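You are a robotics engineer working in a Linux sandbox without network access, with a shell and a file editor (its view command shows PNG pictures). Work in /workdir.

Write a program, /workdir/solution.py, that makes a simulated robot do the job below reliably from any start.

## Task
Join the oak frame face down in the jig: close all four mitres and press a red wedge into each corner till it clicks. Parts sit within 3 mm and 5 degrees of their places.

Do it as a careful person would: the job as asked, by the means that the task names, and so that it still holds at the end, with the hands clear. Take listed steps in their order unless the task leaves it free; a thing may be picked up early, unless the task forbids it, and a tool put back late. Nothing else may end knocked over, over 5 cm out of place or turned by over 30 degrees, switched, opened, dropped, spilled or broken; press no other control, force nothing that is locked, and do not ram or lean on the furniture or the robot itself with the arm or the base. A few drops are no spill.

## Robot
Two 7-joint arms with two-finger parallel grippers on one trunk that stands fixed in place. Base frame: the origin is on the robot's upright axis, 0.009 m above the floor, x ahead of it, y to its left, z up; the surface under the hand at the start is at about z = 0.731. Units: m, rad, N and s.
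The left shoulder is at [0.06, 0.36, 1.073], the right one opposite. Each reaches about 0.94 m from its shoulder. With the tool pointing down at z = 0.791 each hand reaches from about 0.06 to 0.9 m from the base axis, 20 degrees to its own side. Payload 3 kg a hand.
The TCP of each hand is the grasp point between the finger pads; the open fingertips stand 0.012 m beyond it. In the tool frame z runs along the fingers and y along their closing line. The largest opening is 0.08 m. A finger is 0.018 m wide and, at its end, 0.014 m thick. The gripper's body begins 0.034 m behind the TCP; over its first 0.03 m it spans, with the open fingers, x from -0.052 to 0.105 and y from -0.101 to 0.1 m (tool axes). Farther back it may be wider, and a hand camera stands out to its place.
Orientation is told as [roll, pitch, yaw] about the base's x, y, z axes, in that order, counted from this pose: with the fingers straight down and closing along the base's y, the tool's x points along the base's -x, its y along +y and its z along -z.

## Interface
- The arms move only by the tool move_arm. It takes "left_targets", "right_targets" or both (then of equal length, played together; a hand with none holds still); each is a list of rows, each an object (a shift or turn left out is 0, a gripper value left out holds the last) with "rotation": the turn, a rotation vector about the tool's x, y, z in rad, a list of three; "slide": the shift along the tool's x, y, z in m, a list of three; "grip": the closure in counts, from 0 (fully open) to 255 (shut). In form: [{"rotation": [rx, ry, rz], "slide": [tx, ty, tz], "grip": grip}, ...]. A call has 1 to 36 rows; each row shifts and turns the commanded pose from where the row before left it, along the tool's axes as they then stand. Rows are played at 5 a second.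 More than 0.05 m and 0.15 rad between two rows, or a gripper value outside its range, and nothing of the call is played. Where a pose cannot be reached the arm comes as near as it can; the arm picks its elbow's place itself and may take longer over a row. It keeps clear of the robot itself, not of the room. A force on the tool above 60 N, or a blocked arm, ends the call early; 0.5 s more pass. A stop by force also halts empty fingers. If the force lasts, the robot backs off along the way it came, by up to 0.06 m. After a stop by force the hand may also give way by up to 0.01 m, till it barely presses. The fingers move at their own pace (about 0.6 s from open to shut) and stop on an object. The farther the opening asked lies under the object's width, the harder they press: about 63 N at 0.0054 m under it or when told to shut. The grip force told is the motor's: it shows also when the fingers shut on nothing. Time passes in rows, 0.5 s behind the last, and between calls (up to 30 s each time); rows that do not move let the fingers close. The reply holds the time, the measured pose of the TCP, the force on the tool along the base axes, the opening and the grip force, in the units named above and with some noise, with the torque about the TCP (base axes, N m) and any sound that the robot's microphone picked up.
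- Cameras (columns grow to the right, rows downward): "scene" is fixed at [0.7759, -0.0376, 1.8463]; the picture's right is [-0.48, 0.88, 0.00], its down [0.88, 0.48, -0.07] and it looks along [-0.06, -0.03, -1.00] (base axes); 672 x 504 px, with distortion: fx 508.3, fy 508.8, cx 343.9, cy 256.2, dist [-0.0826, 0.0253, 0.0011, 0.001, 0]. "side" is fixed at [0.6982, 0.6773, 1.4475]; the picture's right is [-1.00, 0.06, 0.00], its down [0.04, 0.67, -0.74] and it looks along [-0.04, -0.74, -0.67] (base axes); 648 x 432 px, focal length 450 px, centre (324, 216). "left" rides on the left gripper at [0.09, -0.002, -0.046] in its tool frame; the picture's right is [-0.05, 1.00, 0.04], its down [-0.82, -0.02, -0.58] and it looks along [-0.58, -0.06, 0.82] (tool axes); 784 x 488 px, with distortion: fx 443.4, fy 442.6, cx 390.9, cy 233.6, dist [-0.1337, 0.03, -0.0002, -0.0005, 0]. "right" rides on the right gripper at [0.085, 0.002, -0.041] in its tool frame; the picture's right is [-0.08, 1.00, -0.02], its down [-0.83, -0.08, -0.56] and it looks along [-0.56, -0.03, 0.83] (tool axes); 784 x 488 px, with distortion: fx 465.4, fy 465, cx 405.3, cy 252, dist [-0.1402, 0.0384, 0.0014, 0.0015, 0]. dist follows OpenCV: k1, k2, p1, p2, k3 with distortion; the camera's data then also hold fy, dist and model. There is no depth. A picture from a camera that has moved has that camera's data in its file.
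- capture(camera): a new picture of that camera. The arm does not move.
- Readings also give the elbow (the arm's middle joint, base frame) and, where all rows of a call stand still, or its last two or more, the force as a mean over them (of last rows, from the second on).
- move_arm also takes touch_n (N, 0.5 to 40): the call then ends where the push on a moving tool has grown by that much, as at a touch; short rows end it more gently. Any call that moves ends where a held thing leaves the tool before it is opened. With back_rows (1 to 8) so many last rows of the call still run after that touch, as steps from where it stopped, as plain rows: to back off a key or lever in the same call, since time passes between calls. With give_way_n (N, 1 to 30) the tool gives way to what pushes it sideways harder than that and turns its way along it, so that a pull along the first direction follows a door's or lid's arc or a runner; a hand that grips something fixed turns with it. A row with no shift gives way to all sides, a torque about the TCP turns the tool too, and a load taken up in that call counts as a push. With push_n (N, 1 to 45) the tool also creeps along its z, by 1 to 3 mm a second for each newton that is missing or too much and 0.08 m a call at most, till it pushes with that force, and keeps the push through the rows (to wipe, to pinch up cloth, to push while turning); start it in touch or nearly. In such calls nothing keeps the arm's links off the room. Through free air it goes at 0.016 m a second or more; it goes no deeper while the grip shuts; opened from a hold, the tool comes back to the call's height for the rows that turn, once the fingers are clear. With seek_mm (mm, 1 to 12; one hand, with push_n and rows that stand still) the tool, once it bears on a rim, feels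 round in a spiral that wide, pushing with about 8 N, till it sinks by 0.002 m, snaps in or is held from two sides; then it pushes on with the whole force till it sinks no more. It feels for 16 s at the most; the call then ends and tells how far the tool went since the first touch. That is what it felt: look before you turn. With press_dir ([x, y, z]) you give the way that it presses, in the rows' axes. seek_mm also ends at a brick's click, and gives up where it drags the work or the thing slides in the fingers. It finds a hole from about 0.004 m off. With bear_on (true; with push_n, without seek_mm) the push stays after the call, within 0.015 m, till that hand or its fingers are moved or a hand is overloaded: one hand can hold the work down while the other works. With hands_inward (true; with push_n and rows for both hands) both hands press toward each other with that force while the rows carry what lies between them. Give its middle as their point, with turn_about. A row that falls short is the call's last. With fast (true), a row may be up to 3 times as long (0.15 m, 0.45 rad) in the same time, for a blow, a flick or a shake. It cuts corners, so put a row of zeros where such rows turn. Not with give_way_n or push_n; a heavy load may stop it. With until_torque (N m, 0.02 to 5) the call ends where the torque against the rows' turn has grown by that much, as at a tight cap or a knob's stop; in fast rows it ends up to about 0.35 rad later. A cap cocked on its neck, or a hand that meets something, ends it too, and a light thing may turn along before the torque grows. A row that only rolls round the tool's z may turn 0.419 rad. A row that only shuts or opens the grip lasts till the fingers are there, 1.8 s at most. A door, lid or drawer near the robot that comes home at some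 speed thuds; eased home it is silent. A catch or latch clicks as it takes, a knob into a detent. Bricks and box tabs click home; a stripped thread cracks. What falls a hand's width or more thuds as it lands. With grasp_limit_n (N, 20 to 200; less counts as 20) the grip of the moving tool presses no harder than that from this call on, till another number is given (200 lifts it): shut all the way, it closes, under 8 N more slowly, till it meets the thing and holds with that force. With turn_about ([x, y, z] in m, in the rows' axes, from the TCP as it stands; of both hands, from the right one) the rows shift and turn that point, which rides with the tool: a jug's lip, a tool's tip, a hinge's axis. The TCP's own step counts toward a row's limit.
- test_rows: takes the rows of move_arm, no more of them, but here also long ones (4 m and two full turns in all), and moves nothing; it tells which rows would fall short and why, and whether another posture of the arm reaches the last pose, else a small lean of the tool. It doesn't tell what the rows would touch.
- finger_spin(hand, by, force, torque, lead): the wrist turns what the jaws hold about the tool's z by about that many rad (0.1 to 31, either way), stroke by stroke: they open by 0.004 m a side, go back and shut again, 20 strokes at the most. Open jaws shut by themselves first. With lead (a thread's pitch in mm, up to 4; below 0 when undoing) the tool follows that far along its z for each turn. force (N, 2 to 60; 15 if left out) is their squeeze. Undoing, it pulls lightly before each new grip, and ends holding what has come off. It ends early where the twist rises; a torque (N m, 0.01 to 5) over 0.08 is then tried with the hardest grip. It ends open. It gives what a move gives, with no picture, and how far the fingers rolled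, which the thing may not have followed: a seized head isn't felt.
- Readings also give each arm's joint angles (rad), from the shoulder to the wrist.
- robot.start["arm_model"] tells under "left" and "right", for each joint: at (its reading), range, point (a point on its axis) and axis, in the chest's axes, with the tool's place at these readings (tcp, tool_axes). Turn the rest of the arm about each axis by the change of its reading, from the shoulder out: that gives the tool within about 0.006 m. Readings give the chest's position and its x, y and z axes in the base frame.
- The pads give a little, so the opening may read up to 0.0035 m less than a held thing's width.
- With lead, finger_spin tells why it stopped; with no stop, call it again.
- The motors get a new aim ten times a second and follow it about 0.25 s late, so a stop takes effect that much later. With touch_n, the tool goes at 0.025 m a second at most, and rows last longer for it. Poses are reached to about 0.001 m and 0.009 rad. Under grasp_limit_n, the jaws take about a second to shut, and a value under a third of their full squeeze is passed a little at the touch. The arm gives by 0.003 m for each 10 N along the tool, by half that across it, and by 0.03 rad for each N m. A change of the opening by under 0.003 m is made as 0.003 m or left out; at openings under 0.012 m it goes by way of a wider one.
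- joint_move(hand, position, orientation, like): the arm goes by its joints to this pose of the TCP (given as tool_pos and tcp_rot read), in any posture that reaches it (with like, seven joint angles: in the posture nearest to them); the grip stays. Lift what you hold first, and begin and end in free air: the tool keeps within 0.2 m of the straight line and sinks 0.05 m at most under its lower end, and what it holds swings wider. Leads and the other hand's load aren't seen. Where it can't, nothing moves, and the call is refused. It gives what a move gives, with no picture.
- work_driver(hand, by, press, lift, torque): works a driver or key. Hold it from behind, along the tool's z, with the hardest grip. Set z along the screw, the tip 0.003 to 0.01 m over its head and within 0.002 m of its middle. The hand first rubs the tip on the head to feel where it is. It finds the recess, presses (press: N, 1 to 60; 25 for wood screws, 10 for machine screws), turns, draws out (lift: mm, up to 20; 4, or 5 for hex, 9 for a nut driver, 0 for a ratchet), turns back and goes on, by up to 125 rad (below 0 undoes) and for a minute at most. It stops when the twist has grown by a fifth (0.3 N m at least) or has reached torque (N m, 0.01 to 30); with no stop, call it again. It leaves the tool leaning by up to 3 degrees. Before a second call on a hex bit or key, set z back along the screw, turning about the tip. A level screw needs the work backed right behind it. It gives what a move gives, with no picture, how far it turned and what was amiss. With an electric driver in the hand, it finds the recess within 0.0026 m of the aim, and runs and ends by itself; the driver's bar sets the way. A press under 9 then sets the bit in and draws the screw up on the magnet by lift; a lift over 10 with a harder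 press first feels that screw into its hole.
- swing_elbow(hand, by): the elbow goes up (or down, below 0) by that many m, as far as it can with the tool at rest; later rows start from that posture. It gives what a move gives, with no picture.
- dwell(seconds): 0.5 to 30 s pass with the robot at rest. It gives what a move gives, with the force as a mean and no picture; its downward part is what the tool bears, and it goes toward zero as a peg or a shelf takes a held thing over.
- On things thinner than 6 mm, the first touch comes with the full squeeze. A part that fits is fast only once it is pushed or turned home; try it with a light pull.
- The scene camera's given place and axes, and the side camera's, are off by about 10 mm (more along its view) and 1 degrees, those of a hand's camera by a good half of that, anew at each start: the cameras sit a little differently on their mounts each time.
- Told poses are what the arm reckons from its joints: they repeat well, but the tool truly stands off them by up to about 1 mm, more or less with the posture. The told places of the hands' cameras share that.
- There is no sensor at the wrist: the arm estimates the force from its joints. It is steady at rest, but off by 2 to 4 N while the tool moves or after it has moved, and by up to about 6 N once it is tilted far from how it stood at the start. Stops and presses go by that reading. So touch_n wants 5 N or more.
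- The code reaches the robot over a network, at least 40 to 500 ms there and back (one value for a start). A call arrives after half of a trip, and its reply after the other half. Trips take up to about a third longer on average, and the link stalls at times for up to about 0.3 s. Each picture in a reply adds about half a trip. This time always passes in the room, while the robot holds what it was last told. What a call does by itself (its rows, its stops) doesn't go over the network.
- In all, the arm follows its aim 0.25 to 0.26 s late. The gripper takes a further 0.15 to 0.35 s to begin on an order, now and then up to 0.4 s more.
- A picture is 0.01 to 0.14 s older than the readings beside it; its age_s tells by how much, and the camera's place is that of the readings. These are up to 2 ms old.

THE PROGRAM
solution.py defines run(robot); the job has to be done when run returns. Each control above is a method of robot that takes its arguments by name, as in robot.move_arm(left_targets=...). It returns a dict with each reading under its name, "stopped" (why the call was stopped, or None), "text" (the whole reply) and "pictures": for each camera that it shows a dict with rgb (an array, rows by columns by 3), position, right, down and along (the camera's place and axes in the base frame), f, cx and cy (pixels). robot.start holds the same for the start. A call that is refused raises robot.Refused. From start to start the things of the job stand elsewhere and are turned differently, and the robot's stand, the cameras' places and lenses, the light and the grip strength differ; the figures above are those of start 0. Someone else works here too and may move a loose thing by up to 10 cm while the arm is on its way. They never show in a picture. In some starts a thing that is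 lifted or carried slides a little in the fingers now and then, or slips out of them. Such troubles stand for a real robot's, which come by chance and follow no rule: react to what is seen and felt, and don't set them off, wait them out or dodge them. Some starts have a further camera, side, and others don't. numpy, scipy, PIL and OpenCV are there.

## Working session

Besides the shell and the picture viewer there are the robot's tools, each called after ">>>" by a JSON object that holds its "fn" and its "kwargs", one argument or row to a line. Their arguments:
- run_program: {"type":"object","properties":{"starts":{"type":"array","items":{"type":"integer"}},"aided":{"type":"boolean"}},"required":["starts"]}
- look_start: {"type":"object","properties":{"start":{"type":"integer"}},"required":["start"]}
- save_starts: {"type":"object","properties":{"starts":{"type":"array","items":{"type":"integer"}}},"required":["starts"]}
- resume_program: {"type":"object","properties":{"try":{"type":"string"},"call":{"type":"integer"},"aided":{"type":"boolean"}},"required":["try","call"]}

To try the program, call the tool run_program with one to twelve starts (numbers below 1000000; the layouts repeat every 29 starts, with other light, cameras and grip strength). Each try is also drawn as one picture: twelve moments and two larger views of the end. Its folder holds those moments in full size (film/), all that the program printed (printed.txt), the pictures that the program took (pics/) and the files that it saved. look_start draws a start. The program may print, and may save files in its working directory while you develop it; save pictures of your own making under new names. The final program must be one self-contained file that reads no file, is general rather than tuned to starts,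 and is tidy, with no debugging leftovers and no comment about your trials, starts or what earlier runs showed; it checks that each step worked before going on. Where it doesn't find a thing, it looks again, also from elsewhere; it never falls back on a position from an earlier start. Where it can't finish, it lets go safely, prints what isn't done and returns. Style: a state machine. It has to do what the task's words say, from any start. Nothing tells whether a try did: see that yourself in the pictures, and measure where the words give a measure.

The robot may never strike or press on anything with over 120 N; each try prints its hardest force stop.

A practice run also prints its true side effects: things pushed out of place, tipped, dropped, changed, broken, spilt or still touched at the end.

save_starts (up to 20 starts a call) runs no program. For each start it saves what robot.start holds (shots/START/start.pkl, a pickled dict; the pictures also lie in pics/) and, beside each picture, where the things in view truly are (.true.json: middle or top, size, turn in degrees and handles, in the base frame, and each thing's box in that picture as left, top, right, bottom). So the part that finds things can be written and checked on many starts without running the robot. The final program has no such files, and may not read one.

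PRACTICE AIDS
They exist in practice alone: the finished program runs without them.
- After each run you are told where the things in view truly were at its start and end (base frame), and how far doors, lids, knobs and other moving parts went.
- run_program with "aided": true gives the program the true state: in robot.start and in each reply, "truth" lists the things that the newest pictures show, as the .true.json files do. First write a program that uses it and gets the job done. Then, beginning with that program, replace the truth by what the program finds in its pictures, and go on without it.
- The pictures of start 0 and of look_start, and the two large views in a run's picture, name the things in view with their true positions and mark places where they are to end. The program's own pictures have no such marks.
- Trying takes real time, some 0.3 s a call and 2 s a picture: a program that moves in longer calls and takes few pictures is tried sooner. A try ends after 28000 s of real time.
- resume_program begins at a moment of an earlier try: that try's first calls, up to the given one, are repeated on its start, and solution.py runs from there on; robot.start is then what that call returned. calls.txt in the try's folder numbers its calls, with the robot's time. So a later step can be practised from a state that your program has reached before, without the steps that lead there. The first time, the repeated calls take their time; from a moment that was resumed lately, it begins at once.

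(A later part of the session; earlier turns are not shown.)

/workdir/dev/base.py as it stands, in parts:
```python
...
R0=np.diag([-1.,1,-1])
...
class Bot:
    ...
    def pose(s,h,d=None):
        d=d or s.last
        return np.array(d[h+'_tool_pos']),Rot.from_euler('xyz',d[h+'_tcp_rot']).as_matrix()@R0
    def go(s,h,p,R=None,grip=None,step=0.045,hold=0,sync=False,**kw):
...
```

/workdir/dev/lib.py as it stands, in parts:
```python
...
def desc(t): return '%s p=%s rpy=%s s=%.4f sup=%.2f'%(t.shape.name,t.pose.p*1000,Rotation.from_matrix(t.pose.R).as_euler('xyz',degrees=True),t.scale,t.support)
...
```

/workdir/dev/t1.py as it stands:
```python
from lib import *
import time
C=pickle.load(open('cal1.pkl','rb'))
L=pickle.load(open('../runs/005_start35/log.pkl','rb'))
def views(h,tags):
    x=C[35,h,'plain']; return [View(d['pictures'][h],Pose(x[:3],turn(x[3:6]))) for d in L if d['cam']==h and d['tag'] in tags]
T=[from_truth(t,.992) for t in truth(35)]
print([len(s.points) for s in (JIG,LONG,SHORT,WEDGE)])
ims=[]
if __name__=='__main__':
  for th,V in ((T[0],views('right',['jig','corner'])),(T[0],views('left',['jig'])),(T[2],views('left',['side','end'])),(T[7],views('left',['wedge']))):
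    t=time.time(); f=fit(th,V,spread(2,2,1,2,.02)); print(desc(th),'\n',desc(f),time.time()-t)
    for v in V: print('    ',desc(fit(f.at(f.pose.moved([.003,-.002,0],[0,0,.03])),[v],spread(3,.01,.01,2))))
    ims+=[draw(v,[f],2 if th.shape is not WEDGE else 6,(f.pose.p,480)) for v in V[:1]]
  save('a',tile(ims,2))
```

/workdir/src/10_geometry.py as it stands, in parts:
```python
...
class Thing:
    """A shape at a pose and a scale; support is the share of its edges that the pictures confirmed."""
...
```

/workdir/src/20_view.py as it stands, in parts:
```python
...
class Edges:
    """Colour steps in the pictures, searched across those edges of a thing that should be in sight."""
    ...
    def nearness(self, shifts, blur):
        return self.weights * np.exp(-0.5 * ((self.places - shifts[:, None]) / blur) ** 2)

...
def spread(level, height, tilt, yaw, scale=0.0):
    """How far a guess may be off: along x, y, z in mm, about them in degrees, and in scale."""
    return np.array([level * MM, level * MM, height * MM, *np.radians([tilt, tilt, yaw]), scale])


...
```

View /workdir/view/a.png

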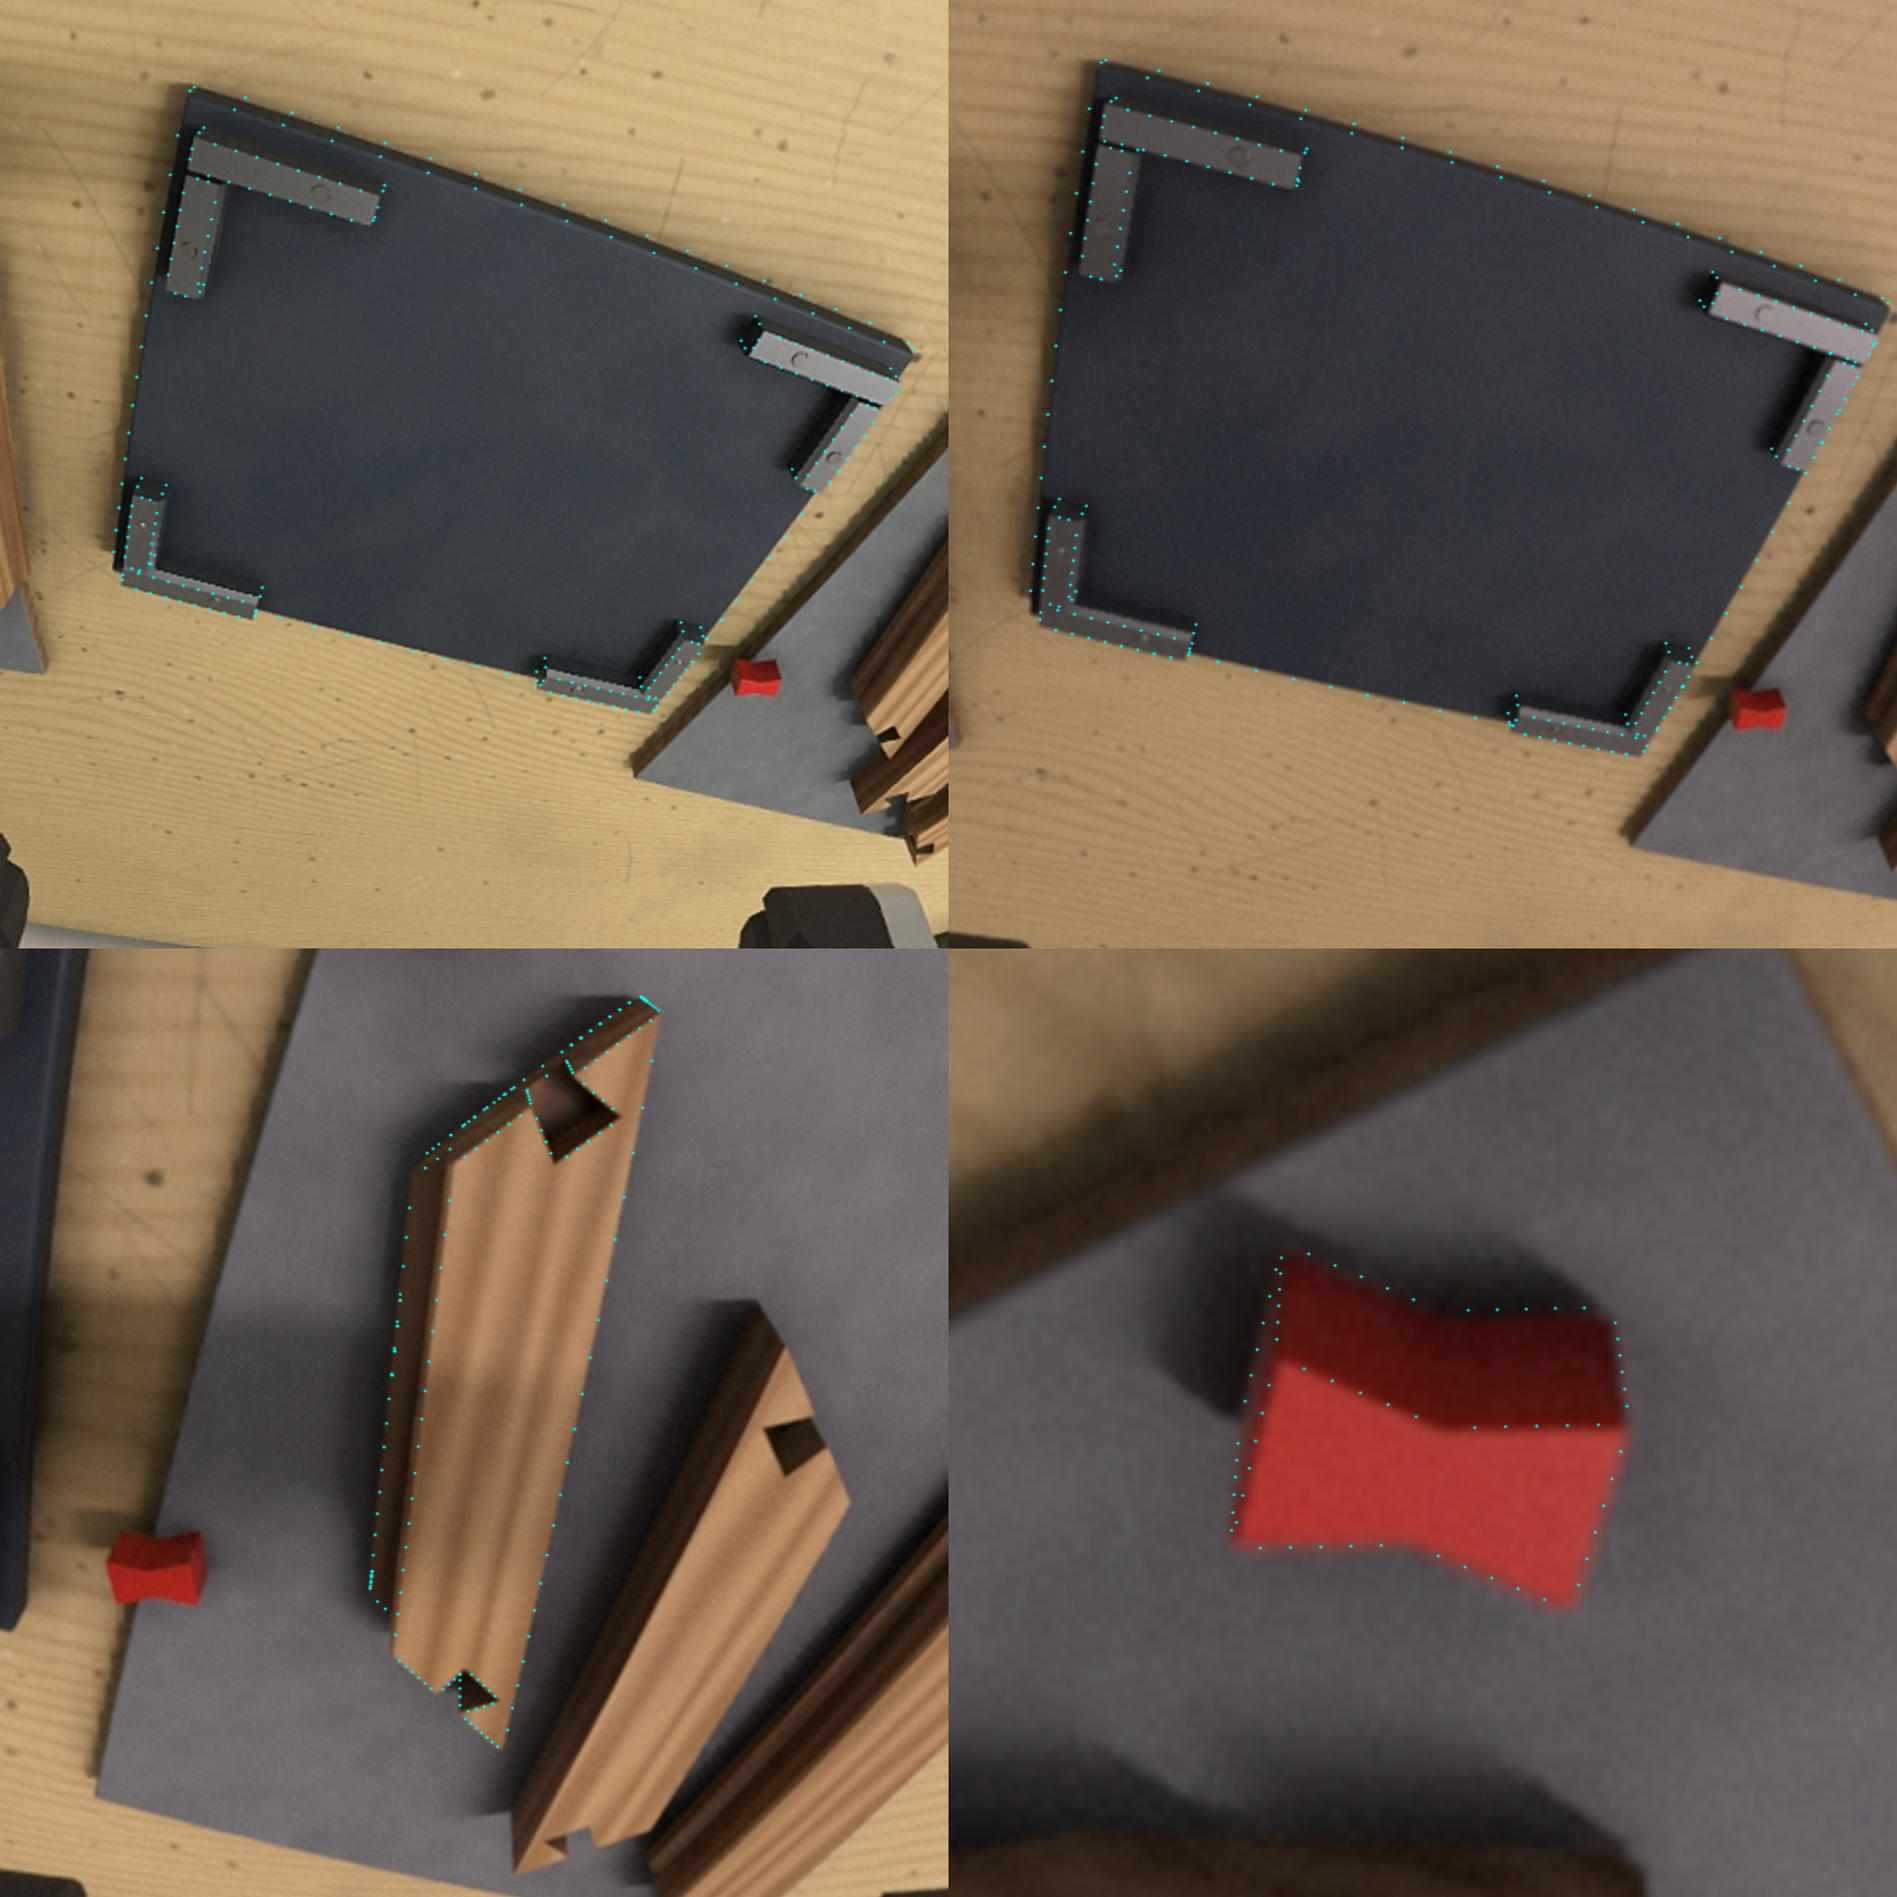

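```bash
cd /workdir/dev && cat > t2.py <<'EOF'
from t1 import *
import copy
def per_edge(th,V,scale):
    th.scale=scale
    f=fit(th,V,spread(2,2,.01,2))
    sh=f.shape; groups={}
    for i,(p,t) in enumerate(zip(sh.points,sh.tangents)):
        key=tuple(np.round((p-(p@t)*t)*1e4).astype(int))+tuple(np.round(t,2))+tuple(np.sign(p[:2]+1e-5)*(1 if sh is JIG else 0))
        groups.setdefault(key,[]).append(i)
    F=[fit(f,[v],spread(.3,.01,.01,.05),search=False) for v in V]
    print(desc(f))
    for key,I in groups.items():
        s2=copy.copy(sh); s2.points,s2.tangents,s2.outward=sh.points[I],sh.tangents[I],sh.outward[I]
        A=[];b=[]
        for v,g in zip(V,F):
            e=Edges(Thing(s2,g.pose,g.scale),[v],5)
            if not len(e.slopes): continue
            n=e.nearness(np.zeros(len(e.slopes)),2.); k=n.argmax(1); ok=n.max(1)>.25
            A+=list((e.slopes[:,:3]@g.pose.R)[ok]); b+=list(e.places[np.arange(len(k)),k][ok])
        if len(b)<14: continue
        m=sh.points[I].mean(0)*1000
        if sh is JIG and (m[0]>0 or m[1]<0): continue
        A=np.array(A)/1000;b=np.array(b)
        r=least_squares(lambda x:np.r_[A@x-b,x*.5],np.zeros(3),loss='cauchy',f_scale=.5)
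        print('  ',m,sh.tangents[I[0]],len(b),'off',r.x)
per_edge(T[0],views('right',['jig','corner']),.991)
per_edge(T[2],views('left',['side','end']),.991)
per_edge(T[7],views('left',['wedge']),.991)
EOF
python3 t2.py
```

```text
[340, 364, 344, 88]
jig p=[ 586.49 -146.6   756.62] rpy=[ 0.01 -0.   75.87] s=0.9910 sup=0.70
   [-61.18 105.     0.  ] [-1.  0.  0.] 95 off [ 0.   -0.09 -0.99]
   [-61.18 105.   -14.  ] [-1.  0.  0.] 24 off [ 0.   -0.34  0.23]
   [-130.     45.94    0.  ] [ 0. -1.  0.] 102 off [ 0.05  0.   -1.22]
   [-130.     45.94  -14.  ] [ 0. -1.  0.] 32 off [0.04 0.   0.63]
   [-93.65  87.3   12.  ] [-1.  0.  0.] 112 off [0.   0.02 0.08]
   [-65.   87.3   4.2] [0. 0. 1.] 23 off [-0.14 -0.85  0.  ]
   [-122.3    72.09   12.  ] [0. 1. 0.] 112 off [-0.15  0.    0.14]
   [-93.65  97.3   12.  ] [1. 0. 0.] 112 off [0.   0.19 0.08]
   [-122.3   97.3    4.2] [0. 0. 1.] 16 off [-0.03  0.15  0.  ]
   [-65.   92.3  12. ] [ 0. -1.  0.] 28 off [-0.28  0.    0.23]
   [-117.3   45.3   12. ] [-1.  0.  0.] 28 off [ 0.   -0.05 -0.01]
   [-112.3   45.3    4.2] [0. 0. 1.] 15 off [ 0.64 -0.14  0.  ]
   [-122.3   45.3    4.2] [0. 0. 1.] 20 off [-0.04  0.02  0.  ]
   [-117.3   85.4   12. ] [1. 0. 0.] 28 off [0.   0.08 0.06]
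   [-122.3   85.4    4.2] [0. 0. 1.] 16 off [-0.03  0.05  0.  ]
   [-112.3    65.35   12.  ] [ 0. -1.  0.] 81 off [-0.04  0.    0.26]
short side p=[647.64  66.83 764.06] rpy=[  0.     0.01 174.98] s=0.9910 sup=0.67
   [70. -3. -2.] [-0.71  0.71  0.  ] 26 off [ 0.07  0.07 -0.29]
   [ 68.59  -1.59 -11.  ] [-0.71  0.71  0.  ] 221 off [ 0.01  0.01 -0.  ]
   [ 85.   -18.    -3.33] [0. 0. 1.] 105 off [-0.04 -0.01  0.  ]
   [  0.  18. -11.] [-1.  0.  0.] 64 off [0.   0.09 5.16]
   [-49.    18.    -6.25] [0. 0. 1.] 26 off [0.84 0.15 0.  ]
   [  0. -18. -11.] [1. 0. 0.] 63 off [0.   0.37 0.15]
   [-85.   -18.    -3.33] [0. 0. 1.] 15 off [-0.06 -0.08  0.  ]
   [53. 14. -1.] [-0.71  0.71  0.  ] 20 off [ 0.07  0.07 -1.22]
   [ 0. 18. -1.] [-1.  0.  0.] 149 off [ 0.    0.23 -2.17]
   [70.85 -3.85 11.  ] [-0.71  0.71  0.  ] 130 off [ 0.08  0.08 -0.19]
   [ 70.27 -10.48  11.  ] [-0.52 -0.85  0.  ] 40 off [-0.1   0.06 -0.12]
   [73.01 -6.01  4.12] [0. 0. 1.] 40 off [-0.14 -0.08  0.  ]
   [ 62.79 -10.21  11.  ] [-0.71  0.71  0.  ] 50 off [ 0.07  0.07 -0.12]
   [62.52 -2.73 11.  ] [0.85 0.52 0.  ] 40 off [ 0.03 -0.06 -0.37]
   [66.99  0.01  4.12] [0. 0. 1.] 30 off [-0.02  0.08  0.  ]
   [ 0.  11.3 11. ] [-1.  0.  0.] 155 off [ 0.   -0.14 -0.28]
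   [-70.85  -3.85  11.  ] [-0.71 -0.71  0.  ] 87 off [-0.15  0.15 -0.32]
   [-62.52  -2.73  11.  ] [ 0.85 -0.52  0.  ] 31 off [-0.05 -0.09 -0.28]
   [-62.79 -10.21  11.  ] [-0.71 -0.71  0.  ] 35 off [-0.11  0.11 -0.11]
   [-70.27 -10.48  11.  ] [-0.52  0.85  0.  ] 28 off [ 0.02  0.01 -0.29]
   [-73.01  -6.01   4.12] [0. 0. 1.] 28 off [-0.42  0.03  0.  ]
   [  0. -18.  11.] [1. 0. 0.] 185 off [ 0.   -0.12 -0.44]
wedge p=[548.2   56.63 758.99] rpy=[  0.     0.   120.05] s=0.9910 sup=0.69
   [10.   0.   6.5] [0. 1. 0.] 36 off [ 0.05  0.   -0.13]
   [10.  -6.5  0. ] [0. 0. 1.] 27 off [-0.13  0.16  0.  ]
   [5.   5.25 6.5 ] [-0.97 -0.24  0.  ] 30 off [ 0.02 -0.06 -0.3 ]
   [10.   6.5  0. ] [0. 0. 1.] 22 off [-0.18 -0.11  0.  ]
   [-5.    5.25  6.5 ] [-0.97  0.24  0.  ] 30 off [ 0.01  0.03 -0.43]
   [-10.   -0.    6.5] [ 0. -1.  0.] 36 off [-0.03 -0.   -0.46]
   [-10.    6.5   0. ] [0. 0. 1.] 24 off [ 0.05 -0.13  0.  ]
   [-5.   -5.25  6.5 ] [0.97 0.24 0.  ] 30 off [-0.01  0.02 -0.31]
   [-10.   -6.5   0. ] [0. 0. 1.] 24 off [0.04 0.56 0.  ]
   [ 5.   -5.25  6.5 ] [ 0.97 -0.24  0.  ] 30 off [-0.01 -0.06 -0.36]
   [ 5.   -5.25 -6.5 ] [ 0.97 -0.24  0.  ] 15 off [-0.   -0.    0.81]
```

```bash
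cd /workdir && cat dev/base.py - > solution.py <<'EOF'
def run(robot):
    b=Bot(robot); h='right'
    p=np.array([.6,-.2,.85]); b.go(h,p,R0,hold=2)
    cur=np.zeros(3); rot=np.zeros(3)
    def mv(t,hold=0,n=1,r=(0,0,0),**kw):
        nonlocal cur
        t=np.array(t,float)
        d=robot.move_arm(right_targets=[{'slide':(R0@(t-cur)/1000/n).tolist(),'rotation':(np.array(r)/n).tolist()}]*n+[{'slide':[0,0,0]}]*hold,**kw); cur=t
        print(t,'at',np.round((np.array(d['right_tool_pos'])-p)*1000,1),'err',np.round((np.array(d['right_tool_pos'])-p)*1000-t,1),d['right_tcp_rot'])
    print('same aim from above')
    for i in range(6): mv([0,0,5]); mv([0,0,0])
    print('hold')
    for i in range(3): mv([0,0,0],hold=5)
    print('slow')
    for i in range(4): mv([0,0,5],n=12); mv([0,0,0],n=12)
    print('creep z')
    for i in range(16): mv([0,0,-.25*i])
    print('creep x')
    for i in range(16): mv([.25*i,0,-3.75])
    print('back x')
    for i in range(15,5,-1): mv([.25*i,0,-3.75])
    print('touch')
    for i in range(4): mv([0,0,5],touch_n=8); mv([0,0,0],touch_n=8)
    print('creep rot')
    for i in range(10): mv([0,0,0],r=(0,0,.003))
    print('giveway')
    for i in range(3): mv([0,0,5],give_way_n=8); mv([0,0,0],give_way_n=8)
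EOF
```

```text
(no output)
```

>>> {"fn": "run_program", "kwargs": {
  "starts": [6],
  "aided": true
}}

```text
start 6: the program ran to its end; ended at 94 s after 90 calls; force stops 0; side effects: none; picture: runs/006_start6/film.png
truly, at the start (base frame, m): frame jig middle [0.587, -0.147, 0.756], turned 76.0 degrees; long oak side middle [0.738, 0.17, 0.764], turned 158.0 degrees; short oak side middle [0.647, 0.067, 0.764], turned 175.0 degrees; long oak side middle [0.586, -0.345, 0.764], turned -6.0 degrees; short oak side middle [0.708, 0.121, 0.764], turned -13.0 degrees; red corner wedge middle [0.692, -0.005, 0.759], turned -132.0 degrees; red corner wedge middle [0.62, 0.205, 0.759], turned -31.0 degrees; red corner wedge middle [0.548, 0.057, 0.759], turned 75.0 degrees; red corner wedge middle [0.54, -0.554, 0.753], turned -6.0 degrees; short side board middle [0.684, 0.101, 0.748], turned 72.0 degrees; long side board middle [0.606, -0.442, 0.748], turned 88.0 degrees
truly, at the end (base frame, m): frame jig middle [0.587, -0.147, 0.756], turned 76.0 degrees; long oak side middle [0.738, 0.17, 0.764], turned 158.0 degrees; short oak side middle [0.647, 0.067, 0.764], turned 175.0 degrees; long oak side middle [0.586, -0.345, 0.764], turned -6.0 degrees; short oak side middle [0.708, 0.121, 0.764], turned -13.0 degrees; red corner wedge middle [0.692, -0.005, 0.759], turned -132.0 degrees; red corner wedge middle [0.62, 0.205, 0.759], turned -31.0 degrees; red corner wedge middle [0.548, 0.057, 0.759], turned 75.0 degrees; red corner wedge middle [0.54, -0.554, 0.753], turned -6.0 degrees; long side board middle [0.606, -0.442, 0.748], turned 88.0 degrees; short side board middle [0.684, 0.101, 0.748], turned 72.0 degrees
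3.5   0.   -3.75] at [ 3.2  0.3 -3.2] err [-0.3  0.3  0.6] [0.002, 0.0, -0.002]
[ 3.25  0.   -3.75] at [ 2.3 -0.1 -3.1] err [-1.  -0.1  0.7] [0.002, 0.0, -0.002]
[ 3.    0.   -3.75] at [ 2.3 -0.1 -3.2] err [-0.7 -0.1  0.6] [0.002, 0.0, -0.002]
[ 2.75  0.   -3.75] at [ 2.3 -0.1 -3.2] err [-0.5 -0.1  0.6] [0.002, 0.0, -0.002]
[ 2.5   0.   -3.75] at [ 2.3 -0.1 -3.2] err [-0.2 -0.1  0.6] [0.002, 0.0, -0.002]
[ 2.25  0.   -3.75] at [ 2.3 -0.1 -3.2] err [ 0.  -0.1  0.6] [0.002, 0.0, -0.002]
[ 2.    0.   -3.75] at [ 1.5 -0.2 -3.3] err [-0.5 -0.2  0.5] [0.002, 0.0, -0.002]
[ 1.75  0.   -3.75] at [ 1.4 -0.2 -3.4] err [-0.3 -0.2  0.4] [0.002, 0.0, -0.002]
[ 1.5   0.   -3.75] at [ 1.4 -0.2 -3.4] err [-0.1 -0.2  0.4] [0.002, 0.0, -0.002]
touch
[0. 0. 5.] at [ 0.2 -0.1  5.7] err [ 0.2 -0.1  0.7] [0.002, 0.0, -0.002]
[0. 0. 0.] at [-0.1 -0.1  0.7] err [-0.1 -0.1  0.7] [0.002, 0.0, -0.002]
[0. 0. 5.] at [-0.1  0.   5.7] err [-0.1  0.   0.7] [0.002, 0.0, -0.002]
[0. 0. 0.] at [0.  0.1 0.9] err [0.  0.1 0.9] [0.002, 0.0, -0.002]
[0. 0. 5.] at [ 0.  -0.1  5.5] err [ 0.  -0.1  0.5] [0.002, 0.0, -0.002]
[0. 0. 0.] at [ 0.  -0.1  0.5] err [ 0.  -0.1  0.5] [0.002, 0.0, -0.002]
[0. 0. 5.] at [ 0.  -0.1  5.3] err [ 0.  -0.1  0.3] [0.002, 0.0, -0.002]
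[0. 0. 0.] at [-0.1 -0.2  1.2] err [-0.1 -0.2  1.2] [0.002, 0.0, -0.002]
creep rot
[0. 0. 0.] at [-0.2 -0.2  0.9] err [-0.2 -0.2  0.9] [0.002, 0.0, -0.002]
[0. 0. 0.] at [-0.2 -0.2  1. ] err [-0.2 -0.2  1. ] [0.002, 0.0, -0.002]
[0. 0. 0.] at [-0.1 -0.3  0.9] err [-0.1 -0.3  0.9] [0.001, 0.0, -0.011]
[0. 0. 0.] at [-0.2 -0.2  1. ] err [-0.2 -0.2  1. ] [0.001, 0.0, -0.011]
[0. 0. 0.] at [-0.2 -0.3  1. ] err [-0.2 -0.3  1. ] [0.001, 0.0, -0.011]
[0. 0. 0.] at [-0.1 -0.3  0.9] err [-0.1 -0.3  0.9] [0.002, 0.0, -0.019]
[0. 0. 0.] at [-0.1 -0.3  1. ] err [-0.1 -0.3  1. ] [0.002, 0.0, -0.019]
[0. 0. 0.] at [-0.1 -0.3  1. ] err [-0.1 -0.3  1. ] [0.002, 0.0, -0.019]
[0. 0. 0.] at [-0.1 -0.3  1. ] err [-0.1 -0.3  1. ] [0.002, 0.0, -0.028]
[0. 0. 0.] at [-0.1 -0.3  1. ] err [-0.1 -0.3  1. ] [0.002, 0.0, -0.028]
giveway
[0. 0. 5.] at [ 0.1 -0.3  5.2] err [ 0.1 -0.3  0.2] [0.002, 0.0, -0.028]
[0. 0. 0.] at [0.2 0.  1.2] err [0.2 0.  1.2] [0.002, 0.0, -0.028]
[0. 0. 5.] at [ 0.2 -0.4  5.8] err [ 0.2 -0.4  0.8] [0.002, 0.0, -0.028]
[0. 0. 0.] at [-0.3  0.8  0.6] err [-0.3  0.8  0.6] [0.002, 0.0, -0.028]
[0. 0. 5.] at [-0.1 -0.1  5.4] err [-0.1 -0.1  0.4] [0.002, 0.0, -0.028]
[0. 0. 0.] at [-0.1  0.   0.7] err [-0.1  0.   0.7] [0.002, 0.0, -0.028]
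```

```bash
cd /workdir && cat $(ls -d runs/* | tail -1)/printed.txt
```

```text
right t 2.0 pos [ 0.6003 -0.1999  0.8494] err [ 0.3  0.1 -0.6] [ 0.002 -0.    -0.002] F [0.7, -0.3, 0.1] gap 0.0801 0.0 None {'right_mean force': [0.69, 0.1, -0.24]}
same aim from above
[0. 0. 5.] at [-0.1  0.   4.5] err [-0.1  0.  -0.5] [0.002, 0.0, -0.002]
[0. 0. 0.] at [ 0.2 -0.1  0. ] err [ 0.2 -0.1  0. ] [0.002, 0.0, -0.002]
[0. 0. 5.] at [0.1 0.  5.1] err [0.1 0.  0.1] [0.002, 0.0, -0.002]
[0. 0. 0.] at [ 0.   0.  -0.2] err [ 0.   0.  -0.2] [0.002, 0.0, -0.002]
[0. 0. 5.] at [0.  0.1 4.3] err [ 0.   0.1 -0.7] [0.002, 0.0, -0.002]
[0. 0. 0.] at [ 0.4  0.2 -0.4] err [ 0.4  0.2 -0.4] [0.002, 0.0, -0.002]
[0. 0. 5.] at [0.3 0.1 4.5] err [ 0.3  0.1 -0.5] [0.002, 0.0, -0.002]
[0. 0. 0.] at [ 0.3  0.2 -0.4] err [ 0.3  0.2 -0.4] [0.002, 0.0, -0.002]
[0. 0. 5.] at [0.4 0.2 4.5] err [ 0.4  0.2 -0.5] [0.002, 0.0, -0.002]
[0. 0. 0.] at [0.4 0.1 0. ] err [0.4 0.1 0. ] [0.002, 0.0, -0.002]
[0. 0. 5.] at [-0.3  0.   4.4] err [-0.3  0.  -0.6] [0.002, 0.0, -0.002]
[0. 0. 0.] at [-0.1  0.   0.1] err [-0.1  0.   0.1] [0.002, 0.0, -0.002]
hold
[0. 0. 0.] at [-0.1  0.1  0.1] err [-0.1  0.1  0.1] [0.002, 0.0, -0.002]
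[0. 0. 0.] at [-0.1  0.1  0.1] err [-0.1  0.1  0.1] [0.002, 0.0, -0.002]
[0. 0. 0.] at [-0.1  0.1  0.1] err [-0.1  0.1  0.1] [0.002, 0.0, -0.002]
slow
[0. 0. 5.] at [-0.3  0.2  4.3] err [-0.3  0.2 -0.7] [0.002, 0.0, -0.002]
[0. 0. 0.] at [-0.2  0.1  0.1] err [-0.2  0.1  0.1] [0.002, 0.0, -0.002]
[0. 0. 5.] at [0.  0.1 4.3] err [ 0.   0.1 -0.7] [0.002, 0.0, -0.002]
[0. 0. 0.] at [-0.4  0.2  0.1] err [-0.4  0.2  0.1] [0.002, 0.0, -0.002]
[0. 0. 5.] at [-0.1  0.3  4.4] err [-0.1  0.3 -0.6] [0.002, 0.0, -0.002]
[0. 0. 0.] at [-0.3  0.1  0.3] err [-0.3  0.1  0.3] [0.002, 0.0, -0.002]
[0. 0. 5.] at [-0.1  0.2  4.4] err [-0.1  0.2 -0.6] [0.002, 0.0, -0.002]
[0. 0. 0.] at [-0.1 -0.1 -0.7] err [-0.1 -0.1 -0.7] [0.002, 0.0, -0.002]
creep z
[ 0.  0. -0.] at [-0.1  0.  -0.7] err [-0.1  0.  -0.7] [0.002, 0.0, -0.002]
[ 0.    0.   -0.25] at [-0.1  0.  -0.7] err [-0.1  0.  -0.4] [0.002, 0.0, -0.002]
[ 0.   0.  -0.5] at [-0.1  0.  -0.7] err [-0.1  0.  -0.2] [0.002, 0.0, -0.002]
[ 0.    0.   -0.75] at [-0.1  0.  -0.7] err [-0.1  0.   0.1] [0.002, 0.0, -0.002]
[ 0.  0. -1.] at [-0.1  0.  -0.7] err [-0.1  0.   0.3] [0.002, 0.0, -0.002]
[ 0.    0.   -1.25] at [-0.2 -0.2 -1.6] err [-0.2 -0.2 -0.3] [0.002, 0.0, -0.002]
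[ 0.   0.  -1.5] at [-0.2 -0.2 -1.5] err [-0.2 -0.2  0. ] [0.002, 0.0, -0.002]
[ 0.    0.   -1.75] at [-0.2 -0.2 -1.5] err [-0.2 -0.2  0.3] [0.002, 0.0, -0.002]
[ 0.  0. -2.] at [-0.2 -0.2 -1.5] err [-0.2 -0.2  0.5] [0.002, 0.0, -0.002]
[ 0.    0.   -2.25] at [-0.2 -0.2 -1.5] err [-0.2 -0.2  0.8] [0.002, 0.0, -0.002]
[ 0.   0.  -2.5] at [-0.2 -0.2 -2.5] err [-0.2 -0.2  0. ] [0.002, 0.0, -0.002]
[ 0.    0.   -2.75] at [-0.2 -0.2 -2.4] err [-0.2 -0.2  0.4] [0.002, 0.0, -0.002]
[ 0.  0. -3.] at [-0.2 -0.2 -2.5] err [-0.2 -0.2  0.5] [0.002, 0.0, -0.002]
[ 0.    0.   -3.25] at [-0.2 -0.2 -2.5] err [-0.2 -0.2  0.8] [0.002, 0.0, -0.002]
[ 0.   0.  -3.5] at [-0.2 -0.2 -2.5] err [-0.2 -0.2  1. ] [0.002, 0.0, -0.002]
[ 0.    0.   -3.75] at [-0.1 -0.3 -3.7] err [-0.1 -0.3  0.1] [0.002, 0.0, -0.002]
creep x
[ 0.    0.   -3.75] at [-0.1 -0.3 -3.5] err [-0.1 -0.3  0.3] [0.002, 0.0, -0.002]
[ 0.25  0.   -3.75] at [-0.1 -0.3 -3.5] err [-0.3 -0.3  0.3] [0.002, 0.0, -0.002]
[ 0.5   0.   -3.75] at [-0.1 -0.2 -3.6] err [-0.6 -0.2  0.2] [0.002, 0.0, -0.002]
[ 0.75  0.   -3.75] at [ 0.3  0.  -3.4] err [-0.5  0.   0.4] [0.002, 0.0, -0.002]
[ 1.    0.   -3.75] at [ 0.4  0.  -3.3] err [-0.6  0.   0.5] [0.002, 0.0, -0.002]
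[ 1.25  0.   -3.75] at [ 0.4  0.  -3.3] err [-0.8  0.   0.5] [0.002, 0.0, -0.002]
[ 1.5   0.   -3.75] at [ 0.4  0.  -3.3] err [-1.1  0.   0.5] [0.002, 0.0, -0.002]
[ 1.75  0.   -3.75] at [ 1.4  0.3 -3.5] err [-0.3  0.3  0.3] [0.002, 0.0, -0.002]
[ 2.    0.   -3.75] at [ 1.5  0.3 -3.4] err [-0.5  0.3  0.4] [0.002, 0.0, -0.002]
[ 2.25  0.   -3.75] at [ 1.5  0.3 -3.4] err [-0.7  0.3  0.4] [0.002, 0.0, -0.002]
[ 2.5   0.   -3.75] at [ 1.5  0.3 -3.4] err [-1.   0.3  0.4] [0.002, 0.0, -0.002]
[ 2.75  0.   -3.75] at [ 1.5  0.3 -3.4] err [-1.2  0.3  0.4] [0.002, 0.0, -0.002]
[ 3.    0.   -3.75] at [ 2.2  0.3 -3.3] err [-0.8  0.3  0.5] [0.002, 0.0, -0.002]
[ 3.25  0.   -3.75] at [ 2.3  0.5 -3.1] err [-1.   0.5  0.7] [0.002, 0.0, -0.002]
[ 3.5   0.   -3.75] at [ 2.3  0.4 -3.2] err [-1.2  0.4  0.6] [0.002, 0.0, -0.002]
[ 3.75  0.   -3.75] at [ 3.1  0.2 -3.3] err [-0.7  0.2  0.5] [0.002, 0.0, -0.002]
back x
[ 3.75  0.   -3.75] at [ 3.3  0.2 -3.2] err [-0.5  0.2  0.6] [0.002, 0.0, -0.002]
[ 3.5   0.   -3.75] at [ 3.2  0.3 -3.2] err [-0.3  0.3  0.6] [0.002, 0.0, -0.002]
[ 3.25  0.   -3.75] at [ 2.3 -0.1 -3.1] err [-1.  -0.1  0.7] [0.002, 0.0, -0.002]
[ 3.    0.   -3.75] at [ 2.3 -0.1 -3.2] err [-0.7 -0.1  0.6] [0.002, 0.0, -0.002]
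[ 2.75  0.   -3.75] at [ 2.3 -0.1 -3.2] err [-0.5 -0.1  0.6] [0.002, 0.0, -0.002]
[ 2.5   0.   -3.75] at [ 2.3 -0.1 -3.2] err [-0.2 -0.1  0.6] [0.002, 0.0, -0.002]
[ 2.25  0.   -3.75] at [ 2.3 -0.1 -3.2] err [ 0.  -0.1  0.6] [0.002, 0.0, -0.002]
[ 2.    0.   -3.75] at [ 1.5 -0.2 -3.3] err [-0.5 -0.2  0.5] [0.002, 0.0, -0.002]
[ 1.75  0.   -3.75] at [ 1.4 -0.2 -3.4] err [-0.3 -0.2  0.4] [0.002, 0.0, -0.002]
[ 1.5   0.   -3.75] at [ 1.4 -0.2 -3.4] err [-0.1 -0.2  0.4] [0.002, 0.0, -0.002]
touch
[0. 0. 5.] at [ 0.2 -0.1  5.7] err [ 0.2 -0.1  0.7] [0.002, 0.0, -0.002]
[0. 0. 0.] at [-0.1 -0.1  0.7] err [-0.1 -0.1  0.7] [0.002, 0.0, -0.002]
[0. 0. 5.] at [-0.1  0.   5.7] err [-0.1  0.   0.7] [0.002, 0.0, -0.002]
[0. 0. 0.] at [0.  0.1 0.9] err [0.  0.1 0.9] [0.002, 0.0, -0.002]
[0. 0. 5.] at [ 0.  -0.1  5.5] err [ 0.  -0.1  0.5] [0.002, 0.0, -0.002]
[0. 0. 0.] at [ 0.  -0.1  0.5] err [ 0.  -0.1  0.5] [0.002, 0.0, -0.002]
[0. 0. 5.] at [ 0.  -0.1  5.3] err [ 0.  -0.1  0.3] [0.002, 0.0, -0.002]
[0. 0. 0.] at [-0.1 -0.2  1.2] err [-0.1 -0.2  1.2] [0.002, 0.0, -0.002]
creep rot
[0. 0. 0.] at [-0.2 -0.2  0.9] err [-0.2 -0.2  0.9] [0.002, 0.0, -0.002]
[0. 0. 0.] at [-0.2 -0.2  1. ] err [-0.2 -0.2  1. ] [0.002, 0.0, -0.002]
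[0. 0. 0.] at [-0.1 -0.3  0.9] err [-0.1 -0.3  0.9] [0.001, 0.0, -0.011]
[0. 0. 0.] at [-0.2 -0.2  1. ] err [-0.2 -0.2  1. ] [0.001, 0.0, -0.011]
[0. 0. 0.] at [-0.2 -0.3  1. ] err [-0.2 -0.3  1. ] [0.001, 0.0, -0.011]
[0. 0. 0.] at [-0.1 -0.3  0.9] err [-0.1 -0.3  0.9] [0.002, 0.0, -0.019]
[0. 0. 0.] at [-0.1 -0.3  1. ] err [-0.1 -0.3  1. ] [0.002, 0.0, -0.019]
[0. 0. 0.] at [-0.1 -0.3  1. ] err [-0.1 -0.3  1. ] [0.002, 0.0, -0.019]
[0. 0. 0.] at [-0.1 -0.3  1. ] err [-0.1 -0.3  1. ] [0.002, 0.0, -0.028]
[0. 0. 0.] at [-0.1 -0.3  1. ] err [-0.1 -0.3  1. ] [0.002, 0.0, -0.028]
giveway
[0. 0. 5.] at [ 0.1 -0.3  5.2] err [ 0.1 -0.3  0.2] [0.002, 0.0, -0.028]
[0. 0. 0.] at [0.2 0.  1.2] err [0.2 0.  1.2] [0.002, 0.0, -0.028]
[0. 0. 5.] at [ 0.2 -0.4  5.8] err [ 0.2 -0.4  0.8] [0.002, 0.0, -0.028]
[0. 0. 0.] at [-0.3  0.8  0.6] err [-0.3  0.8  0.6] [0.002, 0.0, -0.028]
[0. 0. 5.] at [-0.1 -0.1  5.4] err [-0.1 -0.1  0.4] [0.002, 0.0, -0.028]
[0. 0. 0.] at [-0.1  0.   0.7] err [-0.1  0.   0.7] [0.002, 0.0, -0.028]
```

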